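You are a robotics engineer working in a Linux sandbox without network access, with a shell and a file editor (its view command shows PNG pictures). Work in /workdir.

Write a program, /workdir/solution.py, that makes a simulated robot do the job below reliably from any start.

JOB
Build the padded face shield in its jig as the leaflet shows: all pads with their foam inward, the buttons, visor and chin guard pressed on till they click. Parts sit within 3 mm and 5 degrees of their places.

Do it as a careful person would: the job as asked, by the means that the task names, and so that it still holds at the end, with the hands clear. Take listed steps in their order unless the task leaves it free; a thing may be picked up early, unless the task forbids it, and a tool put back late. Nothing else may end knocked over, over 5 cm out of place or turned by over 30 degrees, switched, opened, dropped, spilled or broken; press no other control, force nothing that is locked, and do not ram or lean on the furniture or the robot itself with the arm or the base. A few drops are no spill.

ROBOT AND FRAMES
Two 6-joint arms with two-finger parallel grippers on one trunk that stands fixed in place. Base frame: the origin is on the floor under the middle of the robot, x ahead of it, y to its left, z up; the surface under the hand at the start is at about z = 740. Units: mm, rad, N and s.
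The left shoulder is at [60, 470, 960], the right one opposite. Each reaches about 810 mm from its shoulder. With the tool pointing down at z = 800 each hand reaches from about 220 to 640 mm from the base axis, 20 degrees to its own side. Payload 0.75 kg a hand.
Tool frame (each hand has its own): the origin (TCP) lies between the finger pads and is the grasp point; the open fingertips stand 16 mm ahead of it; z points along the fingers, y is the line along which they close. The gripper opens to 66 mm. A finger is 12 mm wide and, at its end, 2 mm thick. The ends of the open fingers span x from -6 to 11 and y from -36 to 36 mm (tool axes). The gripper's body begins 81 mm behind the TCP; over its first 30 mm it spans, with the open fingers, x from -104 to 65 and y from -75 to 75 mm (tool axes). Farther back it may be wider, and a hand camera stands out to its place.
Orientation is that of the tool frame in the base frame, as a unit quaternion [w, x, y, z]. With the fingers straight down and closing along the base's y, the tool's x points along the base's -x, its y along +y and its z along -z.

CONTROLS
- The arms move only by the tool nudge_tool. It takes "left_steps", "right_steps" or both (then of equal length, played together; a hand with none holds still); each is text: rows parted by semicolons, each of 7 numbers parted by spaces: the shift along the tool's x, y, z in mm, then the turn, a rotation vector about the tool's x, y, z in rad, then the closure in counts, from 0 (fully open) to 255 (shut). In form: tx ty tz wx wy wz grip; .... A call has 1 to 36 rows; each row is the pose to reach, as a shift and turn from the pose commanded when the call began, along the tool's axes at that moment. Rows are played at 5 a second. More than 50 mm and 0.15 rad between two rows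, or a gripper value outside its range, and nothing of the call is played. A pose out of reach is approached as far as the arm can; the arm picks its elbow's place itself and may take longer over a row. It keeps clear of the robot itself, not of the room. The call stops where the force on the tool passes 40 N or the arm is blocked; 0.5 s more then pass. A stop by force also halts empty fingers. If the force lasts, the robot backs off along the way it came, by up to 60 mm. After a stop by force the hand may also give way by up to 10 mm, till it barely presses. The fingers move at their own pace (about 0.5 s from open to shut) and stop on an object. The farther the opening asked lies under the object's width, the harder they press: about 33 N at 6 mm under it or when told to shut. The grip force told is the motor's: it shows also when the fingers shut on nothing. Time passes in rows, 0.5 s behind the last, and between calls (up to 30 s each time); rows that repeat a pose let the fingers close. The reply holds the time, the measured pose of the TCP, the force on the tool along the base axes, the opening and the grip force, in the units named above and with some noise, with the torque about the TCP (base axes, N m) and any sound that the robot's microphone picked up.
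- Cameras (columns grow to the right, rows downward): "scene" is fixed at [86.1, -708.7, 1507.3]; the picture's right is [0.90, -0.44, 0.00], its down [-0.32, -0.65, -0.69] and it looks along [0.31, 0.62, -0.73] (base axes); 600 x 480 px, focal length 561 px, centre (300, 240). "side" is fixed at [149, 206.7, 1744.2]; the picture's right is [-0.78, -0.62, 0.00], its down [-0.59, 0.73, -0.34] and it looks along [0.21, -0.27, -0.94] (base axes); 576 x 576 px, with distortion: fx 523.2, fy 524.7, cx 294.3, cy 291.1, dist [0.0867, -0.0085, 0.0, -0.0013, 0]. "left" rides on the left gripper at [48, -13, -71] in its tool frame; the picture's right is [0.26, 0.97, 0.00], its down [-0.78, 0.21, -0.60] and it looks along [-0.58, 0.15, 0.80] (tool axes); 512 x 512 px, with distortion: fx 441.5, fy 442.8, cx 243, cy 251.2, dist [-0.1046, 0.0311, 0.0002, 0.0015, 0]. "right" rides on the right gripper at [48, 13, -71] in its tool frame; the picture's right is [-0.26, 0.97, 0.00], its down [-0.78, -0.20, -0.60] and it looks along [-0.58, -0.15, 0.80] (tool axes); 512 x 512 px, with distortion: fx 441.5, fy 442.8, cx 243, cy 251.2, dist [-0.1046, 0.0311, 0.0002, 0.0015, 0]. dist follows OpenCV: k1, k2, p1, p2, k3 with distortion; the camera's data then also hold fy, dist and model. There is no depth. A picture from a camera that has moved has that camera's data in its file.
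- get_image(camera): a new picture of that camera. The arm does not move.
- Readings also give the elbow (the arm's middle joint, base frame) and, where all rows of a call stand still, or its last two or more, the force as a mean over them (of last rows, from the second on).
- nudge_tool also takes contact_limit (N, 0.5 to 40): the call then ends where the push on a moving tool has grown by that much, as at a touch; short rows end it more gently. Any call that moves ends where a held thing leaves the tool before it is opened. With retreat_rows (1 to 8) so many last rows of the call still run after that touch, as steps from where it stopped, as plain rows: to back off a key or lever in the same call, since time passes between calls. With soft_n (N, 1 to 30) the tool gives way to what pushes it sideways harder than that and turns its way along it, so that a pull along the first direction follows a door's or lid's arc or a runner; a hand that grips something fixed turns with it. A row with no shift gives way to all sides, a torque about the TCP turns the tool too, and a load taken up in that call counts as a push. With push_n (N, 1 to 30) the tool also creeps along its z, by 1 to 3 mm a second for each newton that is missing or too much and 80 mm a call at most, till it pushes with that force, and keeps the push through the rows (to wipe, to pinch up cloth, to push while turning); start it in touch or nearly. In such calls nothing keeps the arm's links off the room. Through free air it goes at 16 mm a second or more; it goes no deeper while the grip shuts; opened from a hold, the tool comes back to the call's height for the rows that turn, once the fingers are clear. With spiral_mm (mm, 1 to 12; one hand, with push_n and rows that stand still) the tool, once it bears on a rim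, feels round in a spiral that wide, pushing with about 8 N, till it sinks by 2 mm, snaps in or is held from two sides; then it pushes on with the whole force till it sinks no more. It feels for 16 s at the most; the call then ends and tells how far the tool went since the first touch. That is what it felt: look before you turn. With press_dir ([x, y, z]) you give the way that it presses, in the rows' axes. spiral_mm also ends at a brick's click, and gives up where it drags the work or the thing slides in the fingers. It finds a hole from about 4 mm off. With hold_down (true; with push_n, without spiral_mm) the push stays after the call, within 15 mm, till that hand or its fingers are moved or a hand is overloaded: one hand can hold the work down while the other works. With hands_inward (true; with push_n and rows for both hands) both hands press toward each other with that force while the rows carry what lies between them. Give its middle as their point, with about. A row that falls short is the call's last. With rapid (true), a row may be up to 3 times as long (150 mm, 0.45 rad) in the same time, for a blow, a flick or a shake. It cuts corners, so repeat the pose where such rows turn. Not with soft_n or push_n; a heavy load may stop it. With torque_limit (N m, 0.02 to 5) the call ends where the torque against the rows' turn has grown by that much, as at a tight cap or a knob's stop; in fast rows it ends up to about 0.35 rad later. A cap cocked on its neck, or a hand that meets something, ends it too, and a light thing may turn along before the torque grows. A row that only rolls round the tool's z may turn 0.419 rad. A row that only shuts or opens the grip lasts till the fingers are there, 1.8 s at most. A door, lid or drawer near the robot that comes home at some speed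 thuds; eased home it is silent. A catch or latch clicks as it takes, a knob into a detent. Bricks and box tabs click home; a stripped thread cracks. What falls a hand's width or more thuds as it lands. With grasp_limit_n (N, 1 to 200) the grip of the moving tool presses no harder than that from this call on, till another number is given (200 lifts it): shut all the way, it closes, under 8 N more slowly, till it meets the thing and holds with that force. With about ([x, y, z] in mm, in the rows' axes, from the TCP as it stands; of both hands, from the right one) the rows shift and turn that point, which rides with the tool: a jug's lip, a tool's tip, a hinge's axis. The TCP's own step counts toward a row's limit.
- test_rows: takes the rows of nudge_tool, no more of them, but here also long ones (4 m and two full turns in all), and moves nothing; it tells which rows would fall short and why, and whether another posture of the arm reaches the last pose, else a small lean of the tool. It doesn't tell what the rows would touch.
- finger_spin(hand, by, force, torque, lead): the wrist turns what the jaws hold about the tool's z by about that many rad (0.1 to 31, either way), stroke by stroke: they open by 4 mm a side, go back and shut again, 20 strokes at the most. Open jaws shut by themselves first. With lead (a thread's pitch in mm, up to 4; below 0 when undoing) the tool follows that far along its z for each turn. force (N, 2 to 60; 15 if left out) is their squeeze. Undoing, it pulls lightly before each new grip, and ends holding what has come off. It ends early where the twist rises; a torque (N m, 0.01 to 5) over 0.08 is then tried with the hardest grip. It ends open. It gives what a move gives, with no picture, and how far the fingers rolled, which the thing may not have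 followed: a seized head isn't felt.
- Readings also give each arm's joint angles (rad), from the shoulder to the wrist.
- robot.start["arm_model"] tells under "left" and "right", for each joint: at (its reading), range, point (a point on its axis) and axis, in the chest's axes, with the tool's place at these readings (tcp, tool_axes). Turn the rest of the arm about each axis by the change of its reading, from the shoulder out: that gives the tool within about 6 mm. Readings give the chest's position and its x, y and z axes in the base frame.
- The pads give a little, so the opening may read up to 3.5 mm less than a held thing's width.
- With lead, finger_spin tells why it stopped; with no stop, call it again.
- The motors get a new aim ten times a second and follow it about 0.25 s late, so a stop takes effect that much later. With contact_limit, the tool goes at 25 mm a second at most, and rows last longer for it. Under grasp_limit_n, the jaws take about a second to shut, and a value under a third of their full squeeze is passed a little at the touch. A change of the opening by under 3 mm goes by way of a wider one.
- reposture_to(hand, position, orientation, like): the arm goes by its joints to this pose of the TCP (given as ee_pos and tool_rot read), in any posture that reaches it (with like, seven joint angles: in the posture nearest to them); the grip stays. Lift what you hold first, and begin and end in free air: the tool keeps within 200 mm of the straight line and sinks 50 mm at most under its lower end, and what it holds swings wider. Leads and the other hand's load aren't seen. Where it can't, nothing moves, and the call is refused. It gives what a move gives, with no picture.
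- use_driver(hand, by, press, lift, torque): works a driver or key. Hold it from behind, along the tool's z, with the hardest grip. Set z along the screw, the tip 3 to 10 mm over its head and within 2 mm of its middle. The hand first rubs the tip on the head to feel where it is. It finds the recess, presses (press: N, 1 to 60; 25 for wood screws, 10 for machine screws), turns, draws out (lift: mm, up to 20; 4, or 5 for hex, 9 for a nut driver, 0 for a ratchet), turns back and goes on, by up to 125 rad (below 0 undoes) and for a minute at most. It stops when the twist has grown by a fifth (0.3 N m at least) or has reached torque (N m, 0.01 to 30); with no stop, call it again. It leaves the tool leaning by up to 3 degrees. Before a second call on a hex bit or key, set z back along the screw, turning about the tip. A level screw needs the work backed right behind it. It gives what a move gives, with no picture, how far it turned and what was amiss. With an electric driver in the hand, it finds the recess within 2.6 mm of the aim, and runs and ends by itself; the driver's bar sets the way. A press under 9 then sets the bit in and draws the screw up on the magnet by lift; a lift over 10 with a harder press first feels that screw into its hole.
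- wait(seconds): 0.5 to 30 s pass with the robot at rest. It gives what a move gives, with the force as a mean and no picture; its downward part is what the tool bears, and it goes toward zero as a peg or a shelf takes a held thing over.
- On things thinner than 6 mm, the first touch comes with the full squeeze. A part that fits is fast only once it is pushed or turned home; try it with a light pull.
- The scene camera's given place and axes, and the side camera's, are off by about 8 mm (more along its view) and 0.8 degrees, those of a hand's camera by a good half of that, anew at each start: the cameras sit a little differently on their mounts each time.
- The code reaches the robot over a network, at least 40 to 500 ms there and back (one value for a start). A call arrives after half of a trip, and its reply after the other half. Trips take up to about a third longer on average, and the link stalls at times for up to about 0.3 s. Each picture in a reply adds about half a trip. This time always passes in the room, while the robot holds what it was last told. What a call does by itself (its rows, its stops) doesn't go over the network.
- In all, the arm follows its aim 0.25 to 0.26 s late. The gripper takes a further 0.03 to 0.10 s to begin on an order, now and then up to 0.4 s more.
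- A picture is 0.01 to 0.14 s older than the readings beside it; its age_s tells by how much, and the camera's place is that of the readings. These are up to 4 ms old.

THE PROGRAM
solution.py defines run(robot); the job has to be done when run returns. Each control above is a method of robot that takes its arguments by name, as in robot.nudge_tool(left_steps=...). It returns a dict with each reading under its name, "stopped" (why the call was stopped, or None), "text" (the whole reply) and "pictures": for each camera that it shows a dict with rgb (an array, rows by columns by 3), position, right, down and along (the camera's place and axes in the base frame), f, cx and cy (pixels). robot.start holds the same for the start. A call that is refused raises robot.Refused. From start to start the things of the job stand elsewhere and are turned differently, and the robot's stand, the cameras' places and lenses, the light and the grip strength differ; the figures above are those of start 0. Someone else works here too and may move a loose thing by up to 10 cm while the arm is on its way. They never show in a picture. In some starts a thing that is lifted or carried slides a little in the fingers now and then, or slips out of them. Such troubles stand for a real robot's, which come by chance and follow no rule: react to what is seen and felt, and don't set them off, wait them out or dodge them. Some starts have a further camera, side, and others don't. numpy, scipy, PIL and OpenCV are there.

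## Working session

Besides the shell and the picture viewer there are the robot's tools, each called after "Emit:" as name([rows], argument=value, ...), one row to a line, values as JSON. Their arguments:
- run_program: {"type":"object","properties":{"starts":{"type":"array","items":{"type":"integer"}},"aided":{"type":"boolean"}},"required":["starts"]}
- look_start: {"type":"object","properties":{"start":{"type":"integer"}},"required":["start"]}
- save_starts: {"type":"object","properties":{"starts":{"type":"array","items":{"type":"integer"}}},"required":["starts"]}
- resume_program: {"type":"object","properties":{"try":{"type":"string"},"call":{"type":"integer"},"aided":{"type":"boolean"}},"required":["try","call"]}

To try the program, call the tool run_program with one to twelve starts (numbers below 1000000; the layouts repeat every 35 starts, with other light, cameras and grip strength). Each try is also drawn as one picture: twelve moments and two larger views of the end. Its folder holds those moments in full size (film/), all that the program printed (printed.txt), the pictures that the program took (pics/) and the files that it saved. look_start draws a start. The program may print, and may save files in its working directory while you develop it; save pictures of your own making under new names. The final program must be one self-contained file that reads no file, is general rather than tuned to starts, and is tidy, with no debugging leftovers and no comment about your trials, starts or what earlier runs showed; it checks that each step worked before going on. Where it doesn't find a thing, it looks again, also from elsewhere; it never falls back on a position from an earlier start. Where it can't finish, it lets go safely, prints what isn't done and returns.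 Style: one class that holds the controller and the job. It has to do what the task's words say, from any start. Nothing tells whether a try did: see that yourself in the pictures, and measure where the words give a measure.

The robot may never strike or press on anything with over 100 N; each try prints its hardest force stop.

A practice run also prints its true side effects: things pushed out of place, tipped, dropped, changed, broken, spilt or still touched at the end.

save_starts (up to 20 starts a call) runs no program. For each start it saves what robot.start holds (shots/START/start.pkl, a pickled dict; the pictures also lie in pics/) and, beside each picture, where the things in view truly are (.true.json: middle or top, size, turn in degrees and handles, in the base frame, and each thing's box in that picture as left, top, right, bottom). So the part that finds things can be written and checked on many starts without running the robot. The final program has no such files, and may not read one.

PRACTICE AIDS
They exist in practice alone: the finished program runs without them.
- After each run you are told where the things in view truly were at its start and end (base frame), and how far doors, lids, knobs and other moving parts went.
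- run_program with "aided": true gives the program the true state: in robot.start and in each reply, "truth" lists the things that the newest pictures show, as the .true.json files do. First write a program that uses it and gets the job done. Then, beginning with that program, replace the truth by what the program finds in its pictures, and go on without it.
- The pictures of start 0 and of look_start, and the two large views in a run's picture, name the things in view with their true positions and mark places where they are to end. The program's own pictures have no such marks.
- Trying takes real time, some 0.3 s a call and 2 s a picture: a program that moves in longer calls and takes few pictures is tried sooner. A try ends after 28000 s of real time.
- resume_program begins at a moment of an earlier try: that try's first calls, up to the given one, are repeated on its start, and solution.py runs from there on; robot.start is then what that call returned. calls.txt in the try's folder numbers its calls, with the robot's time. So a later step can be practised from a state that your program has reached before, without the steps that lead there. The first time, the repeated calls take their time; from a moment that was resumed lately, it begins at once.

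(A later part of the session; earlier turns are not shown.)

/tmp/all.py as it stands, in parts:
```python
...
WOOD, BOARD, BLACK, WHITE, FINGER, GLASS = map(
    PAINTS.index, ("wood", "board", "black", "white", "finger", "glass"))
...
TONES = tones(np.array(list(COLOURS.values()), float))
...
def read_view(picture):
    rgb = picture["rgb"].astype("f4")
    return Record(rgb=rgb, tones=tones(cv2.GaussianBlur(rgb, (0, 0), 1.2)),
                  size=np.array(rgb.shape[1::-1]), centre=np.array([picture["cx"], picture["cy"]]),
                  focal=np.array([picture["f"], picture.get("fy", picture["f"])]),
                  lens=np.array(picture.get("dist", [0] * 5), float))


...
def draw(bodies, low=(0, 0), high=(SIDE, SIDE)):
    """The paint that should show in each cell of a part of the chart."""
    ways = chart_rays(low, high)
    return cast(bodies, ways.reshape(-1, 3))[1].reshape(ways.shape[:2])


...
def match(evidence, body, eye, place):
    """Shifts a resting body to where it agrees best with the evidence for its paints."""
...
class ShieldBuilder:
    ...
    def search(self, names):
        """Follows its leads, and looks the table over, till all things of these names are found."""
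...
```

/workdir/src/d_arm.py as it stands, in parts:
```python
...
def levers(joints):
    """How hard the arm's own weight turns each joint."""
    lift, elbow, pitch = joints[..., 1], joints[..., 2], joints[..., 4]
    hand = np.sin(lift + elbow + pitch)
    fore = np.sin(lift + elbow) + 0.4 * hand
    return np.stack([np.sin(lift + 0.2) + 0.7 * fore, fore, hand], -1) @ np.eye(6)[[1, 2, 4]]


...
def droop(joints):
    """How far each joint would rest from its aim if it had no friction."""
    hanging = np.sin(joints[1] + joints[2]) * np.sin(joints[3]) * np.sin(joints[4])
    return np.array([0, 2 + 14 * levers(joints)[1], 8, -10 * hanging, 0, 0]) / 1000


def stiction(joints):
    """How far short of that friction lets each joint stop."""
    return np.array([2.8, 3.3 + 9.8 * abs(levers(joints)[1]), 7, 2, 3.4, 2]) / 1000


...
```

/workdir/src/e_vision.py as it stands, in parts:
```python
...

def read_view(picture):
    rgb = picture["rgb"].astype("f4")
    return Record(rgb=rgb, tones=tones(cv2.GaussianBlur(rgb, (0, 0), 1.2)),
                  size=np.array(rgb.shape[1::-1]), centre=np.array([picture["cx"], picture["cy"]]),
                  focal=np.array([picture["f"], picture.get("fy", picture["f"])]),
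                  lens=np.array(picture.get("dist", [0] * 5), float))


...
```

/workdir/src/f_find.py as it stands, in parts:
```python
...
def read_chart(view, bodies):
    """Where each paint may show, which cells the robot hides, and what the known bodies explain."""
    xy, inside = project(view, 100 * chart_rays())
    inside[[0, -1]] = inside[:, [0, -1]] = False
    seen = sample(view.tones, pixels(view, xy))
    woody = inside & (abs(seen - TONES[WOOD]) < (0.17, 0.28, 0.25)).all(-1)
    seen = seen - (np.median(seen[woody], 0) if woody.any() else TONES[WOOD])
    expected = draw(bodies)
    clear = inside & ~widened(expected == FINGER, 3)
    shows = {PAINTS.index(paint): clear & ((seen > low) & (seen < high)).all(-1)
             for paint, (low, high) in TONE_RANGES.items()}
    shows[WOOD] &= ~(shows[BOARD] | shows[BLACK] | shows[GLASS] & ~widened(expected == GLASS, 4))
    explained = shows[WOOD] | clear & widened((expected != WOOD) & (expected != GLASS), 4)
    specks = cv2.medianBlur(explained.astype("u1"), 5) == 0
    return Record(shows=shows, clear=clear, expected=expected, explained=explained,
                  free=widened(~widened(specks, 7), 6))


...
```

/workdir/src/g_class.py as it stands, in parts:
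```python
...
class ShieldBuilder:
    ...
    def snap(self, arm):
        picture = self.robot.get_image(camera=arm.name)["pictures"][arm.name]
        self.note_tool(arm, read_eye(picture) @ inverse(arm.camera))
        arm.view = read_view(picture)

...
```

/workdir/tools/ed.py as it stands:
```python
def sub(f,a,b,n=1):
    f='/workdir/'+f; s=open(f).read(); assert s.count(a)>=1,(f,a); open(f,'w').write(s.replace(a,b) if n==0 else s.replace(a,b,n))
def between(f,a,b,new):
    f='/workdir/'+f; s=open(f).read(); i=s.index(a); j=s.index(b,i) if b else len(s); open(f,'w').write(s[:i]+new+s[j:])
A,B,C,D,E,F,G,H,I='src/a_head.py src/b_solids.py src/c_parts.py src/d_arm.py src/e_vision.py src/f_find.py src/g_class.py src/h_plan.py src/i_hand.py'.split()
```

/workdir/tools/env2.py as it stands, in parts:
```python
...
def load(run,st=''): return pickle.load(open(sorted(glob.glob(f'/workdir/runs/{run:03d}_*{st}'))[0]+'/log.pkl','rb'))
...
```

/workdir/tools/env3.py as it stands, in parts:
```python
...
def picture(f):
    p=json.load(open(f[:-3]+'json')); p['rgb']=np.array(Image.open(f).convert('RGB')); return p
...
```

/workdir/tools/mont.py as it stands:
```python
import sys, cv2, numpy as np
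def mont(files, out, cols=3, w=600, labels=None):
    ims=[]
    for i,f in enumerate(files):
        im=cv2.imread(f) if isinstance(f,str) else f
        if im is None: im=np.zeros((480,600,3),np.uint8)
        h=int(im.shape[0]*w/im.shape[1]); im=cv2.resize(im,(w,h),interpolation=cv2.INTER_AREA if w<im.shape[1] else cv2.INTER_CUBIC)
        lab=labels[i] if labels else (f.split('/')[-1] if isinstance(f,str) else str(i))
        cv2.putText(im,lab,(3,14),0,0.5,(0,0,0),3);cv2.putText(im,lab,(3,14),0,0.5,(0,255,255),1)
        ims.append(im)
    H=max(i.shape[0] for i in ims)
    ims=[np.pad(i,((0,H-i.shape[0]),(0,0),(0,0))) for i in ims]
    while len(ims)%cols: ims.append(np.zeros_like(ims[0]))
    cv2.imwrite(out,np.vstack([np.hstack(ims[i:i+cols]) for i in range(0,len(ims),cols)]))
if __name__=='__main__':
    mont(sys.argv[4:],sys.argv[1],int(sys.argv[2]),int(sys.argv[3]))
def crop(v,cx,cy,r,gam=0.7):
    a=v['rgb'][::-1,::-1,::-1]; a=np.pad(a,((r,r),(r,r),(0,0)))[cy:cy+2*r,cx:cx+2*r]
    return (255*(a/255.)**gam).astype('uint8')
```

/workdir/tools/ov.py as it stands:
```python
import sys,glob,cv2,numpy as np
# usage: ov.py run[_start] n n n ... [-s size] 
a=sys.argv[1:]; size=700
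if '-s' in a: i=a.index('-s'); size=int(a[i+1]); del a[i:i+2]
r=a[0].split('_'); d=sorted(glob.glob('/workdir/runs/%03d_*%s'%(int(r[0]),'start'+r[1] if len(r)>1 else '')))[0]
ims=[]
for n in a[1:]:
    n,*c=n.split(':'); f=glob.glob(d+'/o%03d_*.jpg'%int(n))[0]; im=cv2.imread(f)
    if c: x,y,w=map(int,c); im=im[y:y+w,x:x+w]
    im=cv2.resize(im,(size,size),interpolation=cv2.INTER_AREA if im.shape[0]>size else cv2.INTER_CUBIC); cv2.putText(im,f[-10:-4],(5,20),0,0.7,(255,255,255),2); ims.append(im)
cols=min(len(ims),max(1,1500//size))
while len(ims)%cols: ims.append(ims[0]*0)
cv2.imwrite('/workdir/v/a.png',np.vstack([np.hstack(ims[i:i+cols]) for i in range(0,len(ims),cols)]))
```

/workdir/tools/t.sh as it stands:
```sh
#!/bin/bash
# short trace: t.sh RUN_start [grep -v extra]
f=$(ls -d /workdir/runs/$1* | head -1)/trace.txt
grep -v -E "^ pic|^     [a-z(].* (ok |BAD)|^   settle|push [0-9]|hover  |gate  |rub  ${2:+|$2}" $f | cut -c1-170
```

View /workdir/v/a.png

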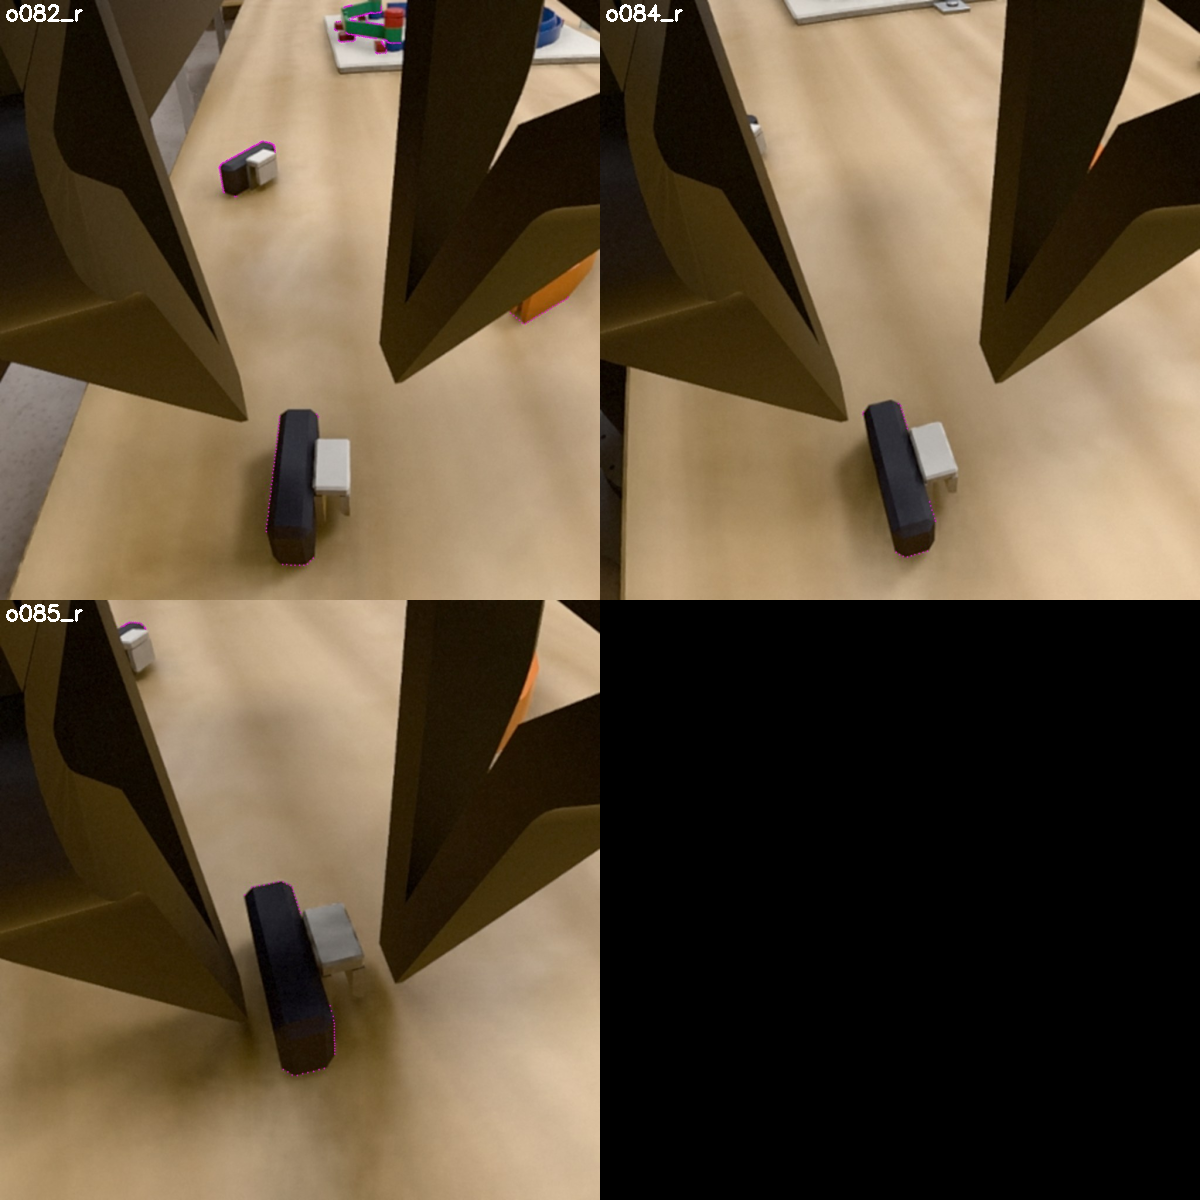

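```bash
cd /workdir && grep -n -B14 -A3 'Setback: the visor is not where' runs/031_start11/trace.txt | cut -c1-150; grep -n -B12 -A6 'Setback: the visor is not where' runs/031_start23/trace.txt | cut -c1-150
```

```text
981-   settle 3 calls, left 2.05 [-1.77 -0.59 -3.3 ]
982-      gate     #539 (0.6 -493.5 -3.5 | -0.5 -0.2 yaw -149.4) doubt 1.25 sdz 1.2 F [-3.3 -0.1 -4.5] gap 0.4
983-      push 0   #540 (1.8 -494.1 -10.0 | -0.2 0.1 yaw -149.5) doubt 1.25 sdz 1.2 F [13.  -0.2 -0.2] gap 0.4
984-      push 0   #541 (3.6 -494.3 -11.4 | -0.0 0.4 yaw -149.7) doubt 1.25 sdz 1.2 F [-4.3 -0.3  5.5] gap 0.4
985-      push 0   #542 (4.1 -494.3 -11.6 | -0.0 0.5 yaw -149.6) doubt 1.25 sdz 1.2 F [-12.2   0.5   5.4] gap 0.4
986-      push 3   #543 (4.1 -494.1 -11.6 | -0.1 0.5 yaw -149.4) doubt 1.25 sdz 1.2 F [-7.2  1.1  7.7] gap 0.4
987-      push 1   #544 (4.1 -494.1 -11.5 | -0.1 0.5 yaw -149.4) doubt 1.25 sdz 1.2 F [ 4.8 -0.4  2.5] gap 0.4
988- pic o133_r #548 (591.4 -489.5 1058.6 | 2.2 -31.4 yaw 44.2) gap 65.9
989-     visor ok  share 0.96 n 303 surprise 0.6 [ 1.  -0.3  0.2] [-0.   0.1  0.5]
990-   #548 ===== visor right cost 4.0 w 1.5 lean 35 cant 0 skew -0 [ 581. -461.]
991- pic o134_r #550 (549.3 -413.3 937.2 | -0.1 35.1 yaw 86.2) gap 22.2
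992-     visor BAD share 0.52 n 34 surprise 1.0 [-1.1  0.9 -0. ] [-0.   0.2  0.4]
993-     visor BAD share 0.55 n 36 surprise 0.7 [-0.7  1.6 -0.3] [-0.   0.2  0.6]
994-   #550 refind visor right False 
995:Setback: the visor is not where it was.
996- pic o135_r #554 (620.2 -540.4 981.4 | -11.7 -33.8 yaw 34.8) gap 65.9
997-     visor ok  share 0.98 n 396 surprise 2.1 [-0.6  0.9  0.9] [ 0.2 -0.  -0.1]
998-   #554 ===== visor right cost 4.0 w 1.5 lean 35 cant 0 skew -0 [ 582. -461.]
999- pic o136_r #556 (550.3 -412.5 937.1 | 0.2 34.9 yaw 86.1) gap 22.6
1000-     visor BAD share 0.51 n 35 surprise 0.8 [-0.5  0.6 -0.1] [-0.1  0.1  0.5]
1001-     visor BAD share 0.56 n 39 surprise 0.7 [-0.1  1.6 -0.4] [-0.1  0.1  0.7]
1002-   #556 refind visor right False 
1003:Setback: the visor is not where it was.
1004- pic o137_r #560 (483.3 -410.2 1039.2 | 27.3 -22.0 yaw 86.3) gap 65.5
1005-     visor ok  share 0.95 n 361 surprise 1.3 [ 0.1 -0.8  0.3] [-0.2 -0.2  0.3]
1006-   #560 ===== visor right cost 4.7 w 1.5 lean 28 cant 0 skew 0 [ 582. -461.]
950-     frame ok  share 0.84 n 75 surprise 32.1 [-0.9 -0.6  0.3] [ 0.  -0.   0.2]
951-     wide pad ok  share 0.66 n 38 surprise 12.7 [-0.5  0.3  0.2] [-0.2  0.  -0.2]
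952-   #525 ===== visor right cost 4.0 w 1.5 lean 35 cant 0 skew -0 [605. -84.]
953- pic o125_r #528 (611.0 -139.3 940.0 | -0.3 35.0 yaw -123.7) gap 22.6
954-     visor ok  share 1.00 n 57 surprise 0.6 [-0.4  0.2 -0.2] [0.1 0.1 0.1]
955-   settle 3 calls, left 0.27 [-0.25  0.02  0.03]
956-   settle 1 calls, left 0.87 [ 0.46  0.34 -2.15]
957-   settle 2 calls, left 1.62 [ 1.42 -0.31  2.62]
958- pic o126_r #535 (610.9 -140.5 901.4 | -0.1 34.4 yaw -124.1) gap 22.6
959-     visor BAD share 0.51 n 35 surprise 0.6 [ 0.   0.2 -0. ] [ 0.1 -0.1  0.1]
960-     visor BAD share 0.50 n 35 surprise 0.5 [-0.4 -0.6  0.2] [ 0.1 -0.1 -0.1]
961-   #535 refind visor right False 
962:Setback: the visor is not where it was.
963- pic o127_r #540 (636.4 -149.2 939.3 | -12.1 -33.5 yaw 34.9) gap 65.9
964-     jig ok  share 0.96 n 48 surprise 0.1 [0.1 0.5 0.1] [ 0.   0.  -0.1]
965-     visor ok  share 0.94 n 345 surprise 1.2 [ 0.4 -0.4 -0. ] [-0.1 -0.   0.2]
966-     frame ok  share 0.90 n 206 surprise 21.9 [-0.7 -0.6  0.5] [0.  0.  0.1]
967-     strap BAD share 0.77 n 10 surprise 0.1 [-0.  0.  0.] [-0.  0. -0.]
968-     wide pad ok  share 0.84 n 38 surprise 2.6 [0.1 0.3 0.3] [ 0.2  0.  -0.1]
```

```bash
cd /workdir && rm -f v/a.png; python3 tools/ov.py 31_11 134 136 -s 600; cp v/a.png v/b.png; python3 tools/ov.py 31_23 125 126 -s 600; python3 -c "
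import cv2,numpy as np
cv2.imwrite('v/a.png',np.vstack([cv2.imread('v/b.png'),cv2.imread('v/a.png')]))"
```

```text
(no output)
```

View /workdir/v/a.png

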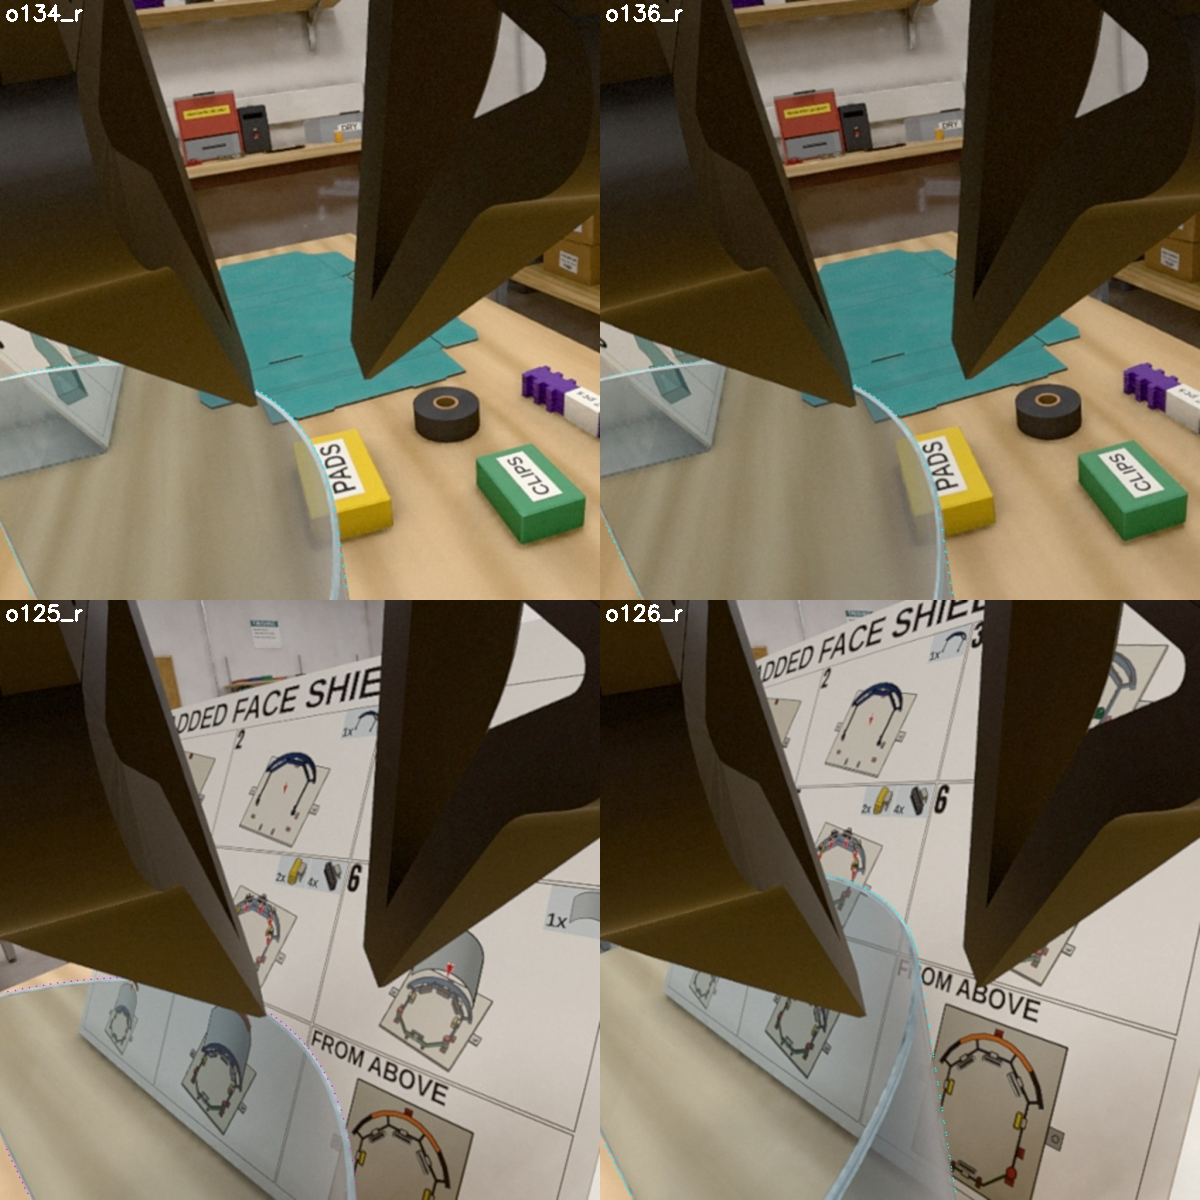

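```bash
cd /workdir && python3 - <<'E'
exec(open('/workdir/tools/ed.py').read())
sub(F,"""    woody = inside & (abs(seen - TONES[WOOD]) < (0.17, 0.28, 0.25)).all(-1)
    seen = seen - (np.median(seen[woody], 0) if woody.any() else TONES[WOOD])
    expected = draw(bodies)
    clear""","""    expected = draw(bodies)
    woody = inside & (expected == WOOD) & (abs(seen - TONES[WOOD]) < (0.17, 0.28, 0.25)).all(-1)
    if woody.mean() > 0.05:
        view.wood = np.median(seen[woody], 0)
    seen = seen - view.wood
    clear""")
sub(E,'''def read_view(picture):
    rgb = picture["rgb"].astype("f4")
    return Record(rgb=rgb, tones''','''def read_view(picture, wood=TONES[WOOD]):
    """Wood: the tone in which this camera has last seen the table."""
    rgb = picture["rgb"].astype("f4")
    return Record(rgb=rgb, wood=wood, tones''')
sub(G,"arm.view = read_view(picture)","arm.view = read_view(picture, arm.view.wood)")
E
tools/t.sh 031_start15 | cut -c1-170 | sed -n '14,140p' | grep -v 'lineup\|picked'
```

```text
   #31 ===== frame left cost 2.7 w 3.3 lean 7 cant 0 skew -0 [287. 431.]
   #33 refind frame left False 
Setback: the frame is not where it was.
   #38 refind frame left False 
   #38 forget frame [286.79 430.77]
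   #38 new frame (305.0 371.2 740.0 | 0.0 -0.0 yaw -157.9)
Setback: things are not where they were.
   #42 ===== frame left cost 2.7 w 3.3 lean 7 cant 0 skew -0 [259. 353.]
      pressed  #76 (0.9 0.1 -0.0 | 0.0 -0.2 yaw -0.4) doubt 0.67 sdz 0.6 F [ 3.7 -4.8  0. ] gap 2.3
      end2     #81 (0.5 -0.5 0.3 | -0.2 0.1 yaw -0.5) doubt 0.22 sdz 0.2
   #84 ===== strap left cost 1.5 w 3.2 lean 0 cant 0 skew 0 [520. 302.]
      pressed  #119 (0.3 -1.2 13.1 | 0.1 0.3 yaw -0.2) doubt 0.46 sdz 0.4 F [-1.9  2.2  6.6] gap 2.7
   #124 refind strap right True (-2.2 -2.1 7.9 | 1.1 -33.2 yaw -0.5)
      end5     #130 (2.2 -1.8 21.9 | -0.0 -32.8 yaw 0.0) doubt 0.14 sdz 0.1
Setback: the strap is not home.
   #135 ===== strap right cost 2.7 w 3.2 lean 21 cant 0 skew -0 [323.  87.]
      pressed  #166 (0.6 0.7 0.6 | 0.6 -0.7 yaw 0.1) doubt 0.53 sdz 0.5 F [ 4.8  9.3 -1.2] gap 2.3
      end2     #171 (0.1 -0.1 0.2 | 0.2 -0.0 yaw -0.1) doubt 0.20 sdz 0.2
   #174 ===== button left cost 1.5 w 17.0 lean 0 cant 0 skew 150 [282. -32.]
      stuck    #208 (-1.4 0.5 6.5 | -0.2 -0.2 yaw -0.2) doubt 0.41 sdz 0.5 F [-2.8  3.6 10.9] gap 16.0
      stuck    #230 (-1.3 0.3 6.6 | 0.0 -0.3 yaw 0.0) doubt 0.36 sdz 0.5 F [-6.4  5.7 11.7] gap 16.0
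      stuck    #242 (-1.5 2.0 6.3 | 0.3 -0.2 yaw -0.1) doubt 0.36 sdz 0.5 F [-1.   2.1 12.7] gap 16.0
      stuck    #252 (-1.8 -0.8 6.4 | -0.1 -0.1 yaw 0.1) doubt 0.37 sdz 0.5 F [-3.3  1.9 11.8] gap 16.0
   #265 nudge_tool None ['heard: snap']
      pressed  #265 (-0.7 0.2 0.0 | 0.4 0.2 yaw -0.1) doubt 0.46 sdz 0.6 F [-4.2  4.9 10.2] gap 16.0
   #273 ===== button left cost 1.6 w 17.0 lean 7 cant 0 skew 90 [294. 245.]
      stuck    #302 (-1.3 -1.8 7.0 | -1.3 0.3 yaw -0.2) doubt 0.38 sdz 0.4 F [ 3.  -7.4  4.2] gap 16.0
      stuck    #320 (-0.6 -0.6 6.8 | -0.2 1.5 yaw -0.4) doubt 0.41 sdz 0.4 F [  6.3 -13.3   7.1] gap 16.0
   #332 nudge_tool None ['heard: snap']
      pressed  #332 (0.5 1.2 0.7 | -0.2 0.7 yaw -0.1) doubt 0.42 sdz 0.4 F [  7.6 -14.6  -2.5] gap 16.0
   #340 ===== wide pad left cost 3.1 w 18.0 lean 21 cant 0 skew 0 [227. -37.]
      pressed  #372 (0.3 0.2 0.3 | -0.3 -0.4 yaw 0.1) doubt 0.57 sdz 0.6 F [ 1.2 -1.3  0.7] gap 17.2
      end2     #377 (-0.1 0.3 0.0 | -0.8 -0.3 yaw 0.1) doubt 0.23 sdz 0.3
   #380 ===== wide pad left cost 4.9 w 36.0 lean 14 cant 0 skew -0 [236. 194.]
   #397 refind wide pad right False 
   #400 refind wide pad right True (0.0 -0.2 -0.5 | -0.6 -0.4 yaw 0.0)
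   #403 refind wide pad right False 
      pressed  #426 (0.5 0.1 -0.2 | 0.9 0.0 yaw -0.4) doubt 0.61 sdz 0.6 F [-7.7  9.   1.3] gap 34.9
   #431 refind wide pad right False 
      end3     #434 (0.7 0.1 0.2 | -0.8 -0.4 yaw -0.2) doubt 0.18 sdz 0.4
   #437 ===== wide pad right cost 2.4 w 18.0 lean 21 cant 0 skew 0 [ 440. -112.]
      pressed  #476 (-0.5 -0.7 -0.0 | -0.5 -0.4 yaw -0.1) doubt 0.57 sdz 0.6 F [5.  5.8 3.1] gap 17.2
      end2     #481 (-1.2 -2.1 -0.4 | -2.6 -0.5 yaw -0.0) doubt 0.25 sdz 0.2
   #484 ===== wide pad right cost 4.0 w 18.0 lean 7 cant 0 skew 0 [ 310. -345.]
      stuck    #515 (-0.5 0.8 9.5 | 0.8 0.1 yaw -0.1) doubt 0.34 sdz 0.4 F [ -8.5 -16.6   2.8] gap 17.2
      stuck    #534 (-0.2 0.7 12.5 | 0.1 0.8 yaw -0.0) doubt 0.38 sdz 0.4 F [-2.5 -3.   2.5] gap 17.2
      stuck    #546 (-0.1 1.9 8.2 | 0.3 0.3 yaw -0.0) doubt 0.46 sdz 0.5 F [-3.7 -5.3  2.1] gap 17.2
      stuck    #559 (-1.4 -0.3 13.6 | 0.1 0.7 yaw -0.1) doubt 0.24 sdz 0.3 F [ 7.8 15.7  6. ] gap 17.2
      stuck    #569 (2.1 -0.4 7.0 | 0.3 0.4 yaw -0.1) doubt 0.38 sdz 0.4 F [ -6.9 -13.4  -0.3] gap 17.2
      pressed  #586 (-1.7 0.3 -0.1 | -0.1 0.0 yaw -0.1) doubt 0.46 sdz 0.5 F [0.5 0.4 2.4] gap 17.2
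      end2     #591 (-0.9 0.1 -0.3 | -1.3 -0.2 yaw -0.0) doubt 0.22 sdz 0.3
   #595 ===== temple pad left cost 1.7 w 18.0 lean 7 cant 0 skew 0 [239. 137.]
      pressed  #626 (1.1 -1.0 0.1 | -0.3 -0.7 yaw 0.2) doubt 0.48 sdz 0.5 F [-6.   5.7  0.3] gap 17.2
      end2     #631 (1.5 -0.5 0.2 | -1.7 -1.0 yaw 1.0) doubt 0.25 sdz 0.2
   #635 stopover 4.8 temple pad [ 462. -160.]
   #635 ===== temple pad right cost 2.7 w 18.0 lean 21 cant 0 skew 0 [ 240. -205.]
   #659 ===== temple pad right cost 2.0 w 18.0 lean 14 cant 0 skew 0 [ 462. -158.]
      stuck    #690 (0.5 0.7 12.9 | 0.5 -0.4 yaw 0.1) doubt 0.37 sdz 0.4 F [4.4 6.9 2.3] gap 17.2
      pressed  #720 (-0.5 0.9 -0.2 | 0.6 -0.2 yaw 0.2) doubt 0.60 sdz 0.6 F [5.3 7.2 1.2] gap 17.2
      end2     #725 (0.6 0.0 0.3 | -1.2 0.1 yaw 0.1) doubt 0.22 sdz 0.2
   #728 stopover 4.4 visor [381. -80.]
   #728 ===== visor right cost 1.6 w 1.5 lean 7 cant 0 skew 0 [ 588. -253.]
   #760 ===== visor left cost 2.7 w 1.5 lean 28 cant 0 skew 0 [371. -98.]
   #804 nudge_tool None ['heard: snap']
      pressed  #804 (0.9 1.6 -0.6 | 0.4 -0.1 yaw -0.3) doubt 0.80 sdz 0.6 F [11.5 -6.6  5.9] gap 1.1
   #811 ===== chin guard left cost 3.9 w 7.7 lean 35 cant 0 skew -0 [ 298. -213.]
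   #844 nudge_tool None ['heard: snap']
      pressed  #844 (-0.5 0.8 -0.1 | 0.7 0.5 yaw -0.1) doubt 0.47 sdz 0.4 F [-8.9  5.   0.6] gap 6.7
The face shield is built.
```

```bash
cd /workdir && awk '/#84 =====/,/#135 =====/' runs/031_start15/trace.txt | cut -c1-140 | grep -v '^     [a-z].* ok  share' | tail -42; awk '/#174 =====/,/#273 =====/' runs/031_start15/trace.txt | cut -c1-140 | grep -v '^     [a-z].* ok  share' | sed -n '14,75p'
```

```text
      push 0   #95 (162.3 215.2 14.8 | 0.0 0.4 yaw 159.3) doubt 1.97 sdz 1.2 F [ 0.  -0.8 -6.6] gap 2.3
 pic o028_l #96 (536.8 298.1 790.1 | -0.5 -0.3 yaw -109.4) gap 2.3
      lineup   #96 (161.5 214.7 15.0 | 0.5 0.1 yaw 159.3) doubt 0.94 sdz 1.1 F [ 0.  -0.8 -6.6] gap 2.3
 pic o029_l #99 (308.1 84.4 813.3 | -0.3 0.7 yaw 91.0) gap 2.3
 pic o030_r #101 (334.6 -57.8 884.3 | 18.4 29.3 yaw -102.6) gap 65.9
      hover    #101 (1.9 -0.5 32.5 | -0.8 0.1 yaw 0.0) doubt 0.35 sdz 0.3 F [ 1.9 -2.4  3.1] gap 2.3
      push 0   #102 (0.8 -0.4 23.2 | -0.2 0.1 yaw 0.1) doubt 0.42 sdz 0.3 F [-0.7  2.1  2.9] gap 2.3
      push 0   #103 (-0.7 0.6 23.1 | -0.0 0.5 yaw 0.0) doubt 0.44 sdz 0.4 F [-0.7  0.9 -2.8] gap 2.3
      push 0   #104 (-0.1 -0.5 23.4 | -0.2 0.2 yaw -0.2) doubt 0.45 sdz 0.4 F [ 2.7 -4.1 -1.9] gap 2.3
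   settle 3 calls, left 0.57 [-0.05 -0.46  0.96]
 pic o031_l #105 (306.4 84.5 802.5 | -0.5 0.3 yaw 91.1) gap 2.3
 pic o032_r #106 (333.6 -58.4 883.3 | 18.5 29.6 yaw -102.9) gap 65.9
      push 0   #107 (-1.5 0.8 20.1 | 0.1 0.6 yaw 0.0) doubt 0.31 sdz 0.3 F [-6.7  9.4  1.8] gap 2.3
      push 0   #108 (-0.1 0.9 20.5 | 0.1 0.4 yaw -0.1) doubt 0.32 sdz 0.3 F [-3.8  6.6 -1.9] gap 2.3
      push 0   #109 (-0.6 0.0 20.7 | -0.1 0.4 yaw -0.3) doubt 0.34 sdz 0.3 F [-1.8  3.4 -1.8] gap 2.3
      push 0   #110 (0.1 0.5 21.1 | 0.1 0.4 yaw -0.3) doubt 0.35 sdz 0.3 F [-1.2  3.3 -1.6] gap 2.3
      push 0   #111 (-0.4 0.1 21.3 | -0.1 0.4 yaw -0.1) doubt 0.36 sdz 0.3 F [-0.1 -1.  -2.7] gap 2.3
   settle 5 calls, left 0.46 [-0.37  0.16  0.39]
      gate     #111 (-0.4 0.1 21.3 | -0.1 0.4 yaw -0.1) doubt 0.36 sdz 0.3 F [-0.1 -1.  -2.7] gap 2.3
      push 0   #112 (0.6 -0.6 19.3 | -0.2 0.2 yaw -0.1) doubt 0.39 sdz 0.4 F [-1.8  2.7  4.2] gap 2.3
      push 0   #113 (0.6 -0.2 17.8 | 0.0 0.2 yaw 0.0) doubt 0.40 sdz 0.4 F [-4.2  5.4  4.2] gap 2.3
      push 0   #114 (0.5 -0.3 16.6 | -0.0 0.2 yaw 0.1) doubt 0.41 sdz 0.4 F [-4.1  6.   5.6] gap 2.5
      push 0   #115 (0.4 -0.4 16.2 | -0.0 0.2 yaw 0.1) doubt 0.42 sdz 0.4 F [-3.3  5.8  6.4] gap 2.5
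      push 3   #116 (0.9 -1.5 15.3 | -0.3 0.0 yaw 0.1) doubt 0.44 sdz 0.4 F [-3.5  2.6  5.5] gap 2.5
      gate     #116 (0.9 -1.5 15.3 | -0.3 0.0 yaw 0.1) doubt 0.44 sdz 0.4 F [-3.5  2.6  5.5] gap 2.5
      push 0   #117 (0.6 -1.1 14.2 | 0.0 0.2 yaw -0.2) doubt 0.46 sdz 0.4 F [-1.8  4.7  5.7] gap 2.5
      push 0   #118 (0.4 -1.3 13.9 | 0.0 0.2 yaw -0.2) doubt 0.46 sdz 0.4 F [-6.1  8.5  5.2] gap 2.7
      push 3   #119 (0.3 -1.2 13.1 | 0.1 0.3 yaw -0.2) doubt 0.46 sdz 0.4 F [-1.9  2.2  6.6] gap 2.7
      pressed  #119 (0.3 -1.2 13.1 | 0.1 0.3 yaw -0.2) doubt 0.46 sdz 0.4 F [-1.9  2.2  6.6] gap 2.7
      push 1   #120 (0.4 -1.2 13.1 | 0.1 0.3 yaw -0.2) doubt 0.46 sdz 0.4 F [ 3.2 -6.   0.4] gap 2.7
 pic o033_l #123 (307.4 83.4 828.6 | -0.5 -0.3 yaw 90.9) gap 11.8
 pic o034_r #124 (335.1 -57.5 883.0 | 18.4 29.8 yaw -102.9) gap 65.9
     strap BAD share 0.17 n 40 surprise 0.6 [0.  0.  0.2] [ 0.3 -0.5 -0. ]
   #124 refind strap right True (-2.2 -2.1 7.9 | 1.1 -33.2 yaw -0.5)
 pic o035_l #126 (399.3 184.9 907.0 | -17.0 12.5 yaw 71.6) gap 11.8
     temple pad BAD share 0.53 n 46 surprise 1.0 [0.5 0.2 0.1] [-0.   0.   0.9]
 pic o036_l #128 (296.3 158.7 871.1 | 2.2 12.0 yaw 104.7) gap 11.8
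 pic o037_r #130 (257.0 -37.8 864.1 | -31.6 15.5 yaw -78.2) gap 65.9
      end5     #130 (2.2 -1.8 21.9 | -0.0 -32.8 yaw 0.0) doubt 0.14 sdz 0.1
Setback: the strap is not home.
 pic o038_l #135 (257.3 42.2 937.5 | -1.5 -49.1 yaw 47.0) gap 65.5
   #135 ===== strap right cost 2.7 w 3.2 lean 21 cant 0 skew -0 [323.  87.]
 pic o055_r #195 (182.5 71.1 900.2 | -7.7 27.9 yaw -132.4) gap 65.9
      hover    #195 (1.3 0.4 22.9 | -0.4 -0.8 yaw 0.4) doubt 0.32 sdz 0.4 F [-0.5  0.7  3.1] gap 16.0
      push 0   #196 (0.4 -0.9 9.2 | -0.8 -1.0 yaw -0.1) doubt 0.42 sdz 0.5 F [-3.7  4.8  3. ] gap 16.0
      push 0   #197 (-1.0 -0.1 10.1 | -0.7 -0.8 yaw -0.1) doubt 0.43 sdz 0.5 F [-1.6  1.8 -0.5] gap 16.0
      push 0   #198 (0.5 -0.2 10.1 | -0.6 -1.3 yaw -0.2) doubt 0.45 sdz 0.5 F [-3.4  4.2 -1.6] gap 16.0
   settle 3 calls, left 0.73 [-0.35  0.39 -0.38]
 pic o056_l #199 (344.2 160.1 796.2 | 0.5 -0.3 yaw 151.0) gap 16.0
 pic o057_r #200 (183.0 72.3 900.6 | -7.7 28.1 yaw -132.5) gap 65.9
     temple pad BAD share 0.55 n 36 surprise 0.5 [-0.1  0.1 -0. ] [-0. -0. -0.]
      push 0   #201 (0.3 -0.2 10.3 | -0.5 -1.1 yaw -0.2) doubt 0.25 sdz 0.4 F [-3.7  3.9 -1.9] gap 16.0
      push 0   #202 (-0.9 0.6 10.4 | -0.5 -0.7 yaw -0.0) doubt 0.29 sdz 0.4 F [0.  0.6 0.3] gap 16.0
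      push 0   #203 (-0.6 0.1 10.5 | -0.5 -0.9 yaw -0.0) doubt 0.30 sdz 0.4 F [-1.1  1.3 -1.2] gap 16.0
      push 0   #204 (-0.3 -0.1 9.5 | -0.5 -1.0 yaw -0.1) doubt 0.31 sdz 0.4 F [-5.2  5.3  2.8] gap 16.0
      push 0   #205 (0.1 0.3 9.6 | -0.4 -1.2 yaw -0.2) doubt 0.33 sdz 0.5 F [-2.1  2.1 -0.6] gap 16.0
   settle 5 calls, left 0.57 [-0.25 -0.16  0.55]
      gate     #205 (0.1 0.3 9.6 | -0.4 -1.2 yaw -0.2) doubt 0.33 sdz 0.5 F [-2.1  2.1 -0.6] gap 16.0
      push 0   #206 (-1.1 0.7 7.1 | -0.2 -0.3 yaw -0.2) doubt 0.40 sdz 0.5 F [ 4.3 -6.3  0.3] gap 16.0
      push 0   #207 (-1.6 0.6 6.7 | -0.2 -0.2 yaw -0.2) doubt 0.41 sdz 0.5 F [-4.6  5.3  7. ] gap 16.0
      push 3   #208 (-1.4 0.5 6.5 | -0.2 -0.2 yaw -0.2) doubt 0.41 sdz 0.5 F [-2.8  3.6 10.9] gap 16.0
      stuck    #208 (-1.4 0.5 6.5 | -0.2 -0.2 yaw -0.2) doubt 0.41 sdz 0.5 F [-2.8  3.6 10.9] gap 16.0
      push 0   #209 (-2.1 0.2 10.5 | -0.1 -0.1 yaw -0.4) doubt 0.43 sdz 0.5 F [ 2.2 -2.2 -7.4] gap 16.0
      lineup   #209 (-2.1 0.2 10.5 | -0.1 -0.1 yaw -0.4) doubt 0.43 sdz 0.5 F [ 2.2 -2.2 -7.4] gap 16.0
 pic o058_l #211 (345.0 160.4 811.4 | -0.1 0.7 yaw 151.1) gap 16.0
 pic o059_r #213 (201.8 157.1 949.6 | 36.0 4.3 yaw 144.1) gap 65.9
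     temple pad BAD share 0.53 n 48 surprise 0.3 [-0.  -0.1  0.1] [ 0.  0. -0.]
     visor BAD share 0.46 n 13 surprise 0.0 [-0. -0.  0.] [-0.  0.  0.]
 pic o060_r #215 (185.0 70.5 905.5 | -7.6 28.2 yaw -133.0) gap 65.9
 pic o061_r #217 (200.2 156.0 951.4 | 35.8 4.4 yaw 143.9) gap 65.9
 pic o062_r #219 (184.4 71.0 907.5 | -7.3 28.3 yaw -133.0) gap 65.9
 pic o063_r #221 (201.3 156.8 951.9 | 35.7 4.6 yaw 143.8) gap 65.9
     temple pad BAD share 0.54 n 49 surprise 0.3 [-0. -0.  0.] [ 0. -0. -0.]
      hover    #221 (-0.1 0.1 28.0 | -0.0 0.5 yaw 0.1) doubt 0.36 sdz 0.6 F [ 2.1 -2.5 -2.8] gap 16.0
      push 0   #222 (-0.4 -0.1 10.3 | -0.1 0.1 yaw -0.1) doubt 0.47 sdz 0.7 F [-2.3  1.9  4. ] gap 16.0
   settle 1 calls, left 0.46 [ 0.43 -0.13 -0.17]
 pic o064_l #223 (345.0 160.0 796.3 | 0.0 0.5 yaw 151.1) gap 16.0
 pic o065_r #224 (201.4 157.1 952.1 | 35.9 4.6 yaw 143.9) gap 65.9
     temple pad BAD share 0.55 n 50 surprise 0.1 [-0. -0. -0.] [ 0. -0. -0.]
      push 0   #225 (0.4 -0.2 10.4 | -0.0 -0.3 yaw -0.3) doubt 0.29 sdz 0.5 F [ 3.2 -3.1 -1.1] gap 16.0
      push 0   #226 (0.2 -0.1 10.4 | -0.0 -0.3 yaw -0.3) doubt 0.29 sdz 0.5 F [ 0.1 -1.1 -2. ] gap 16.0
   settle 2 calls, left 0.41 [-0.09  0.15  1.4 ]
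      gate     #226 (0.2 -0.1 10.4 | -0.0 -0.3 yaw -0.3) doubt 0.29 sdz 0.5 F [ 0.1 -1.1 -2. ] gap 16.0
      push 0   #227 (-1.8 0.2 8.2 | 0.0 0.1 yaw 0.1) doubt 0.34 sdz 0.5 F [-2.1  1.4  4.2] gap 16.0
      push 0   #228 (-1.0 0.2 6.9 | -0.0 -0.1 yaw 0.0) doubt 0.35 sdz 0.5 F [-7.1  7.6  6. ] gap 16.0
      push 0   #229 (-1.1 0.2 6.7 | 0.0 -0.3 yaw 0.0) doubt 0.36 sdz 0.5 F [-7.1  7.8  8.4] gap 16.0
      push 3   #230 (-1.3 0.3 6.6 | 0.0 -0.3 yaw 0.0) doubt 0.36 sdz 0.5 F [-6.4  5.7 11.7] gap 16.0
      stuck    #230 (-1.3 0.3 6.6 | 0.0 -0.3 yaw 0.0) doubt 0.36 sdz 0.5 F [-6.4  5.7 11.7] gap 16.0
      push 0   #231 (-1.1 0.2 10.7 | -0.0 -0.2 yaw -0.1) doubt 0.39 sdz 0.5 F [ 2.9 -3.4 -6.6] gap 16.0
      push 0   #232 (-1.0 0.8 10.9 | 0.1 -0.3 yaw 0.2) doubt 0.40 sdz 0.6 F [ 3.4 -5.  -0.8] gap 16.0
      push 0   #233 (-0.9 1.0 11.0 | 0.1 -0.3 yaw 0.1) doubt 0.40 sdz 0.6 F [ 3.  -2.5 -1.9] gap 16.0
      push 0   #234 (-0.8 0.9 11.0 | 0.1 -0.3 yaw 0.1) doubt 0.41 sdz 0.6 F [ 2.7 -2.7 -1.6] gap 16.0
   settle 3 calls, left 0.91 [ 0.87 -0.18  0.54]
 pic o066_l #235 (344.9 159.2 797.3 | -0.2 0.1 yaw 151.3) gap 16.0
 pic o067_r #236 (201.8 158.1 952.2 | 36.0 4.5 yaw 143.9) gap 65.9
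     temple pad BAD share 0.55 n 50 surprise 0.3 [-0.  -0.1 -0. ] [ 0. -0.  0.]
      push 0   #237 (-0.9 1.1 10.4 | 0.1 -0.2 yaw 0.1) doubt 0.27 sdz 0.5 F [-2.4  3.   2.6] gap 16.0
      push 0   #238 (0.0 1.2 10.3 | 0.2 -0.5 yaw 0.1) doubt 0.29 sdz 0.5 F [ 3.2 -4.2 -1. ] gap 16.0
   settle 2 calls, left 0.39 [0.01 0.01 1.35]
      gate     #238 (0.0 1.2 10.3 | 0.2 -0.5 yaw 0.1) doubt 0.29 sdz 0.5 F [ 3.2 -4.2 -1. ] gap 16.0
      push 0   #239 (-1.1 1.6 8.0 | 0.3 -0.3 yaw -0.1) doubt 0.33 sdz 0.5 F [-4.   3.6  2.1] gap 16.0
      push 0   #240 (-0.5 1.8 6.7 | 0.3 -0.4 yaw -0.1) doubt 0.34 sdz 0.5 F [-1.5  1.3  5.7] gap 16.0
      push 0   #241 (-0.7 1.7 6.4 | 0.3 -0.4 yaw -0.2) doubt 0.34 sdz 0.5 F [-6.6  6.4  8.5] gap 16.0
      push 3   #242 (-1.5 2.0 6.3 | 0.3 -0.2 yaw -0.1) doubt 0.36 sdz 0.5 F [-1.   2.1 12.7] gap 16.0
```

```bash
cd /workdir && cat > /tmp/s1.py <<'E'
exec(open('/workdir/tools/env2.py').read())
import glob
np.set_printoptions(precision=1,suppress=True,linewidth=200)
allrows=[]
for d in sorted(glob.glob('/workdir/runs/031_start*')):
    L=pickle.load(open(d+'/log.pkl','rb')); log=L['log']
    for nm in ('left','right'):
        R=[]
        for name,q,ch,aim,q2,push,a0,n in L['steps']:
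            if name!=nm or push: continue
            F=np.array(log[n-1][2][nm+'_contact_force'])
            R.append((q,ch,aim,q2,a0)); allrows.append((d[-2:],nm,q,ch,aim,q2,a0,F))
        q,ch,aim,q2,a0=map(np.array,zip(*R))
        band=np.array([stiction(x) for x in q+ch]); err=(q2-q-ch)*1000
        s=''
        for j in range(6):
            for sg in (1,-1):
                m=(sg*ch[:,j]>0.15*band[:,j])&(abs(ch[:,j])<0.03)
                s+=' %5.1f'%np.median(err[m,j]) if m.sum()>4 else '     .'
            s+=' |'
        print(d[-7:],nm[0],len(q),s)
pickle.dump(allrows,open('/tmp/steps.pkl','wb'))
E
python3 /tmp/s1.py
```

```text
start10 l 134   -1.4  -1.1 |  -3.3     . |  -3.1   3.4 |  -1.0   0.3 |   0.6   0.9 |  -1.9   1.3 |
start10 r 189   -2.8  -0.1 |  -3.6  -4.7 |  -0.9   0.8 |  -1.3   1.5 |  -3.0  -0.7 |  -1.5   1.0 |
start11 l 96      .     . |  -1.1     . |  -2.9   1.0 |  -0.3   1.1 |  -0.9   1.6 |  -1.8  -0.6 |
start11 r 177      .     . |   1.0   0.3 |  -2.8  -2.3 |  -1.0   1.5 |   0.6   0.0 |  -2.8   1.3 |
start15 l 214   -2.9  -0.7 |  -1.6   1.8 |  -7.3  -3.8 |  -1.1   0.7 |   1.2   3.3 |  -2.8   0.0 |
start15 r 152      .     . |   0.5   7.4 |  -7.1  -7.0 |  -1.0  -0.1 |   1.0   3.6 |   0.2   1.9 |
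start17 l 54      .     . |   1.3     . |     .  -0.2 |  -1.8  -0.3 |  -2.2  -0.6 |  -0.8   2.7 |
start17 r 84      .     . |  -2.3     . |  -1.2   1.7 |   1.2   0.6 |  -2.5   0.2 |  -2.2  -0.7 |
start20 l 215   -1.7  -0.1 |  -2.2  -3.4 |  -1.4   4.2 |  -1.4   1.2 |  -1.6   0.6 |  -1.3   0.4 |
start20 r 135      .     . |  -0.3     . |  -3.4  -4.9 |  -1.9   0.8 |   0.9   2.5 |  -0.7   1.7 |
start23 l 45      .     . |  -0.1     . |  -1.5  -3.8 |  -1.2  -1.9 |   1.0   0.9 |  -2.0  -0.1 |
start23 r 214      .   2.9 |  -1.4  -3.9 |  -4.5  -5.8 |  -0.9   0.6 |   0.4   1.4 |  -1.3   2.6 |
start33 l 160   -2.0   0.4 |  -1.3     . |  -6.2  -4.0 |  -1.0   1.7 |  -1.3   0.7 |  -2.5   4.3 |
start33 r 107      .     . |   0.4  -0.5 |  -4.4  -5.0 |  -1.5   0.8 |  -2.6   1.6 |   0.6   1.1 |
_start4 l 180    0.3     . |  -0.3  -2.8 |  -5.2  -1.9 |  -0.8   1.5 |  -0.7   2.4 |  -1.3   1.9 |
_start4 r 161   -2.8     . |  -0.7   3.4 |  -5.0  -2.6 |  -1.1   0.7 |   0.5   0.1 |  -2.3   0.0 |
_start5 l 72      .     . |  -0.8     . |  -4.8  -3.1 |  -0.6   0.7 |   0.9   2.0 |  -1.8  -1.4 |
_start5 r 190      .  -0.6 |  -1.9     . |  -3.1   0.6 |  -0.9   0.9 |  -1.2   2.1 |  -1.8   1.6 |
_start7 l 82      .     . |  -1.5     . |  -4.1  -4.2 |  -2.0   1.4 |  -0.5   1.7 |  -2.6   2.2 |
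_start7 r 173      .     . |  -1.5  -0.4 |  -5.7  -4.3 |  -0.6   1.0 |  -1.8   1.4 |  -1.5   0.7 |
```

```bash
cd /workdir && cat > /tmp/s2.py <<'E'
exec(open('/workdir/tools/env2.py').read())
import glob,re
np.set_printoptions(precision=2,suppress=True,linewidth=200)
rows=[]
for d in sorted(glob.glob('/workdir/runs/03[01]_start*')+glob.glob('/workdir/runs/028_start*')):
    try: L=pickle.load(open(d+'/log.pkl','rb'))
    except Exception: continue
    log=L['log']; T=open(d+'/trace.txt').read().split('\n')
    # calls that belong to settles
    free=set(); last=0
    for l in T:
        m=re.search(r'#(\d+)',l)
        if m and (l.startswith(' pic') or 'push' in l): last=int(m.group(1)); lastpush='push' in l
        m=re.match(r'   settle (\d+) calls',l)
        if m:
            k=int(m.group(1))
            if lastpush: free|=set(range(last-k+1,last+1))
            else: free|=set(range(last+1,last+k+1)); last+=k
    for name,q,ch,aim,q2,push,a0,n in L['steps']:
        if n in free and not push: rows.append((d[14:],name,q,ch,aim,q2,a0,n))
pickle.dump(rows,open('/tmp/steps.pkl','wb')); print(len(rows))
key=np.array([r[0]+r[1] for r in rows]); q,ch,aim,q2,a0=(np.array([r[i] for r in rows]) for i in (2,3,4,5,6))
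from scipy.optimize import least_squares
lv=levers(q2)
for j in range(6):
    mv=q2[:,j]-q[:,j]; m=(abs(mv)>0.0025)&(np.sign(mv)==np.sign(ch[:,j])); sg=np.sign(mv[m]); e=(q2-aim)[m,j]*1000
    old=np.array([droop(x)[j]-s*stiction(x)[j] for x,s in zip(q2[m],sg)])*1000
    hang=(np.sin(q2[:,1]+q2[:,2])*np.sin(q2[:,3])*np.sin(q2[:,4]))[m]
    l=lv[m,j] if j in(1,2,4) else hang
    X=np.c_[np.ones(m.sum()),l,sg,sg*abs(l)]
    f=least_squares(lambda p:X@p-e,np.zeros(4),loss='soft_l1',f_scale=1); r=e-X@f.x
    mad=lambda r:1.48*np.median(abs(r))
    r2=r.copy(); r3=r.copy(); B=[];S=[]
    for k in np.unique(key):
        s=key[m]==k
        if s.sum()>10:
            Y=np.c_[np.ones(s.sum()),sg[s]]; p=np.linalg.lstsq(Y,r[s].clip(-8,8),rcond=None)[0]; r2[s]-=Y@p; B.append(p)
    print(j,m.sum(),'old %.2f'%mad(e-old),'refit %.2f'%mad(r),f.x,'per start %.2f'%mad(r2),'sd of bias,band',np.std(B,0) if B else '')
E
python3 /tmp/s2.py
```

```text
3172
0 141 old 2.04 refit 1.76 [-0.19 -1.67 -3.53  2.21] per start 1.67 sd of bias,band [0. 0.]
1 1010 old 3.01 refit 2.94 [ 1.5  14.26 -4.31 -8.68] per start 2.73 sd of bias,band [1.19 0.88]
2 633 old 6.28 refit 6.02 [ 4.18  3.42 -6.54 -1.68] per start 5.39 sd of bias,band [2.44 2.04]
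3 1409 old 3.40 refit 3.12 [-0.08 -8.95 -0.81 -3.18] per start 3.04 sd of bias,band [0.83 0.67]
4 2006 old 4.39 refit 4.22 [ 0.84  1.81 -2.41  0.4 ] per start 4.07 sd of bias,band [0.95 0.91]
5 1282 old 3.89 refit 3.84 [-0.33 -0.   -1.52 -1.84] per start 3.73 sd of bias,band [0.92 0.88]
```

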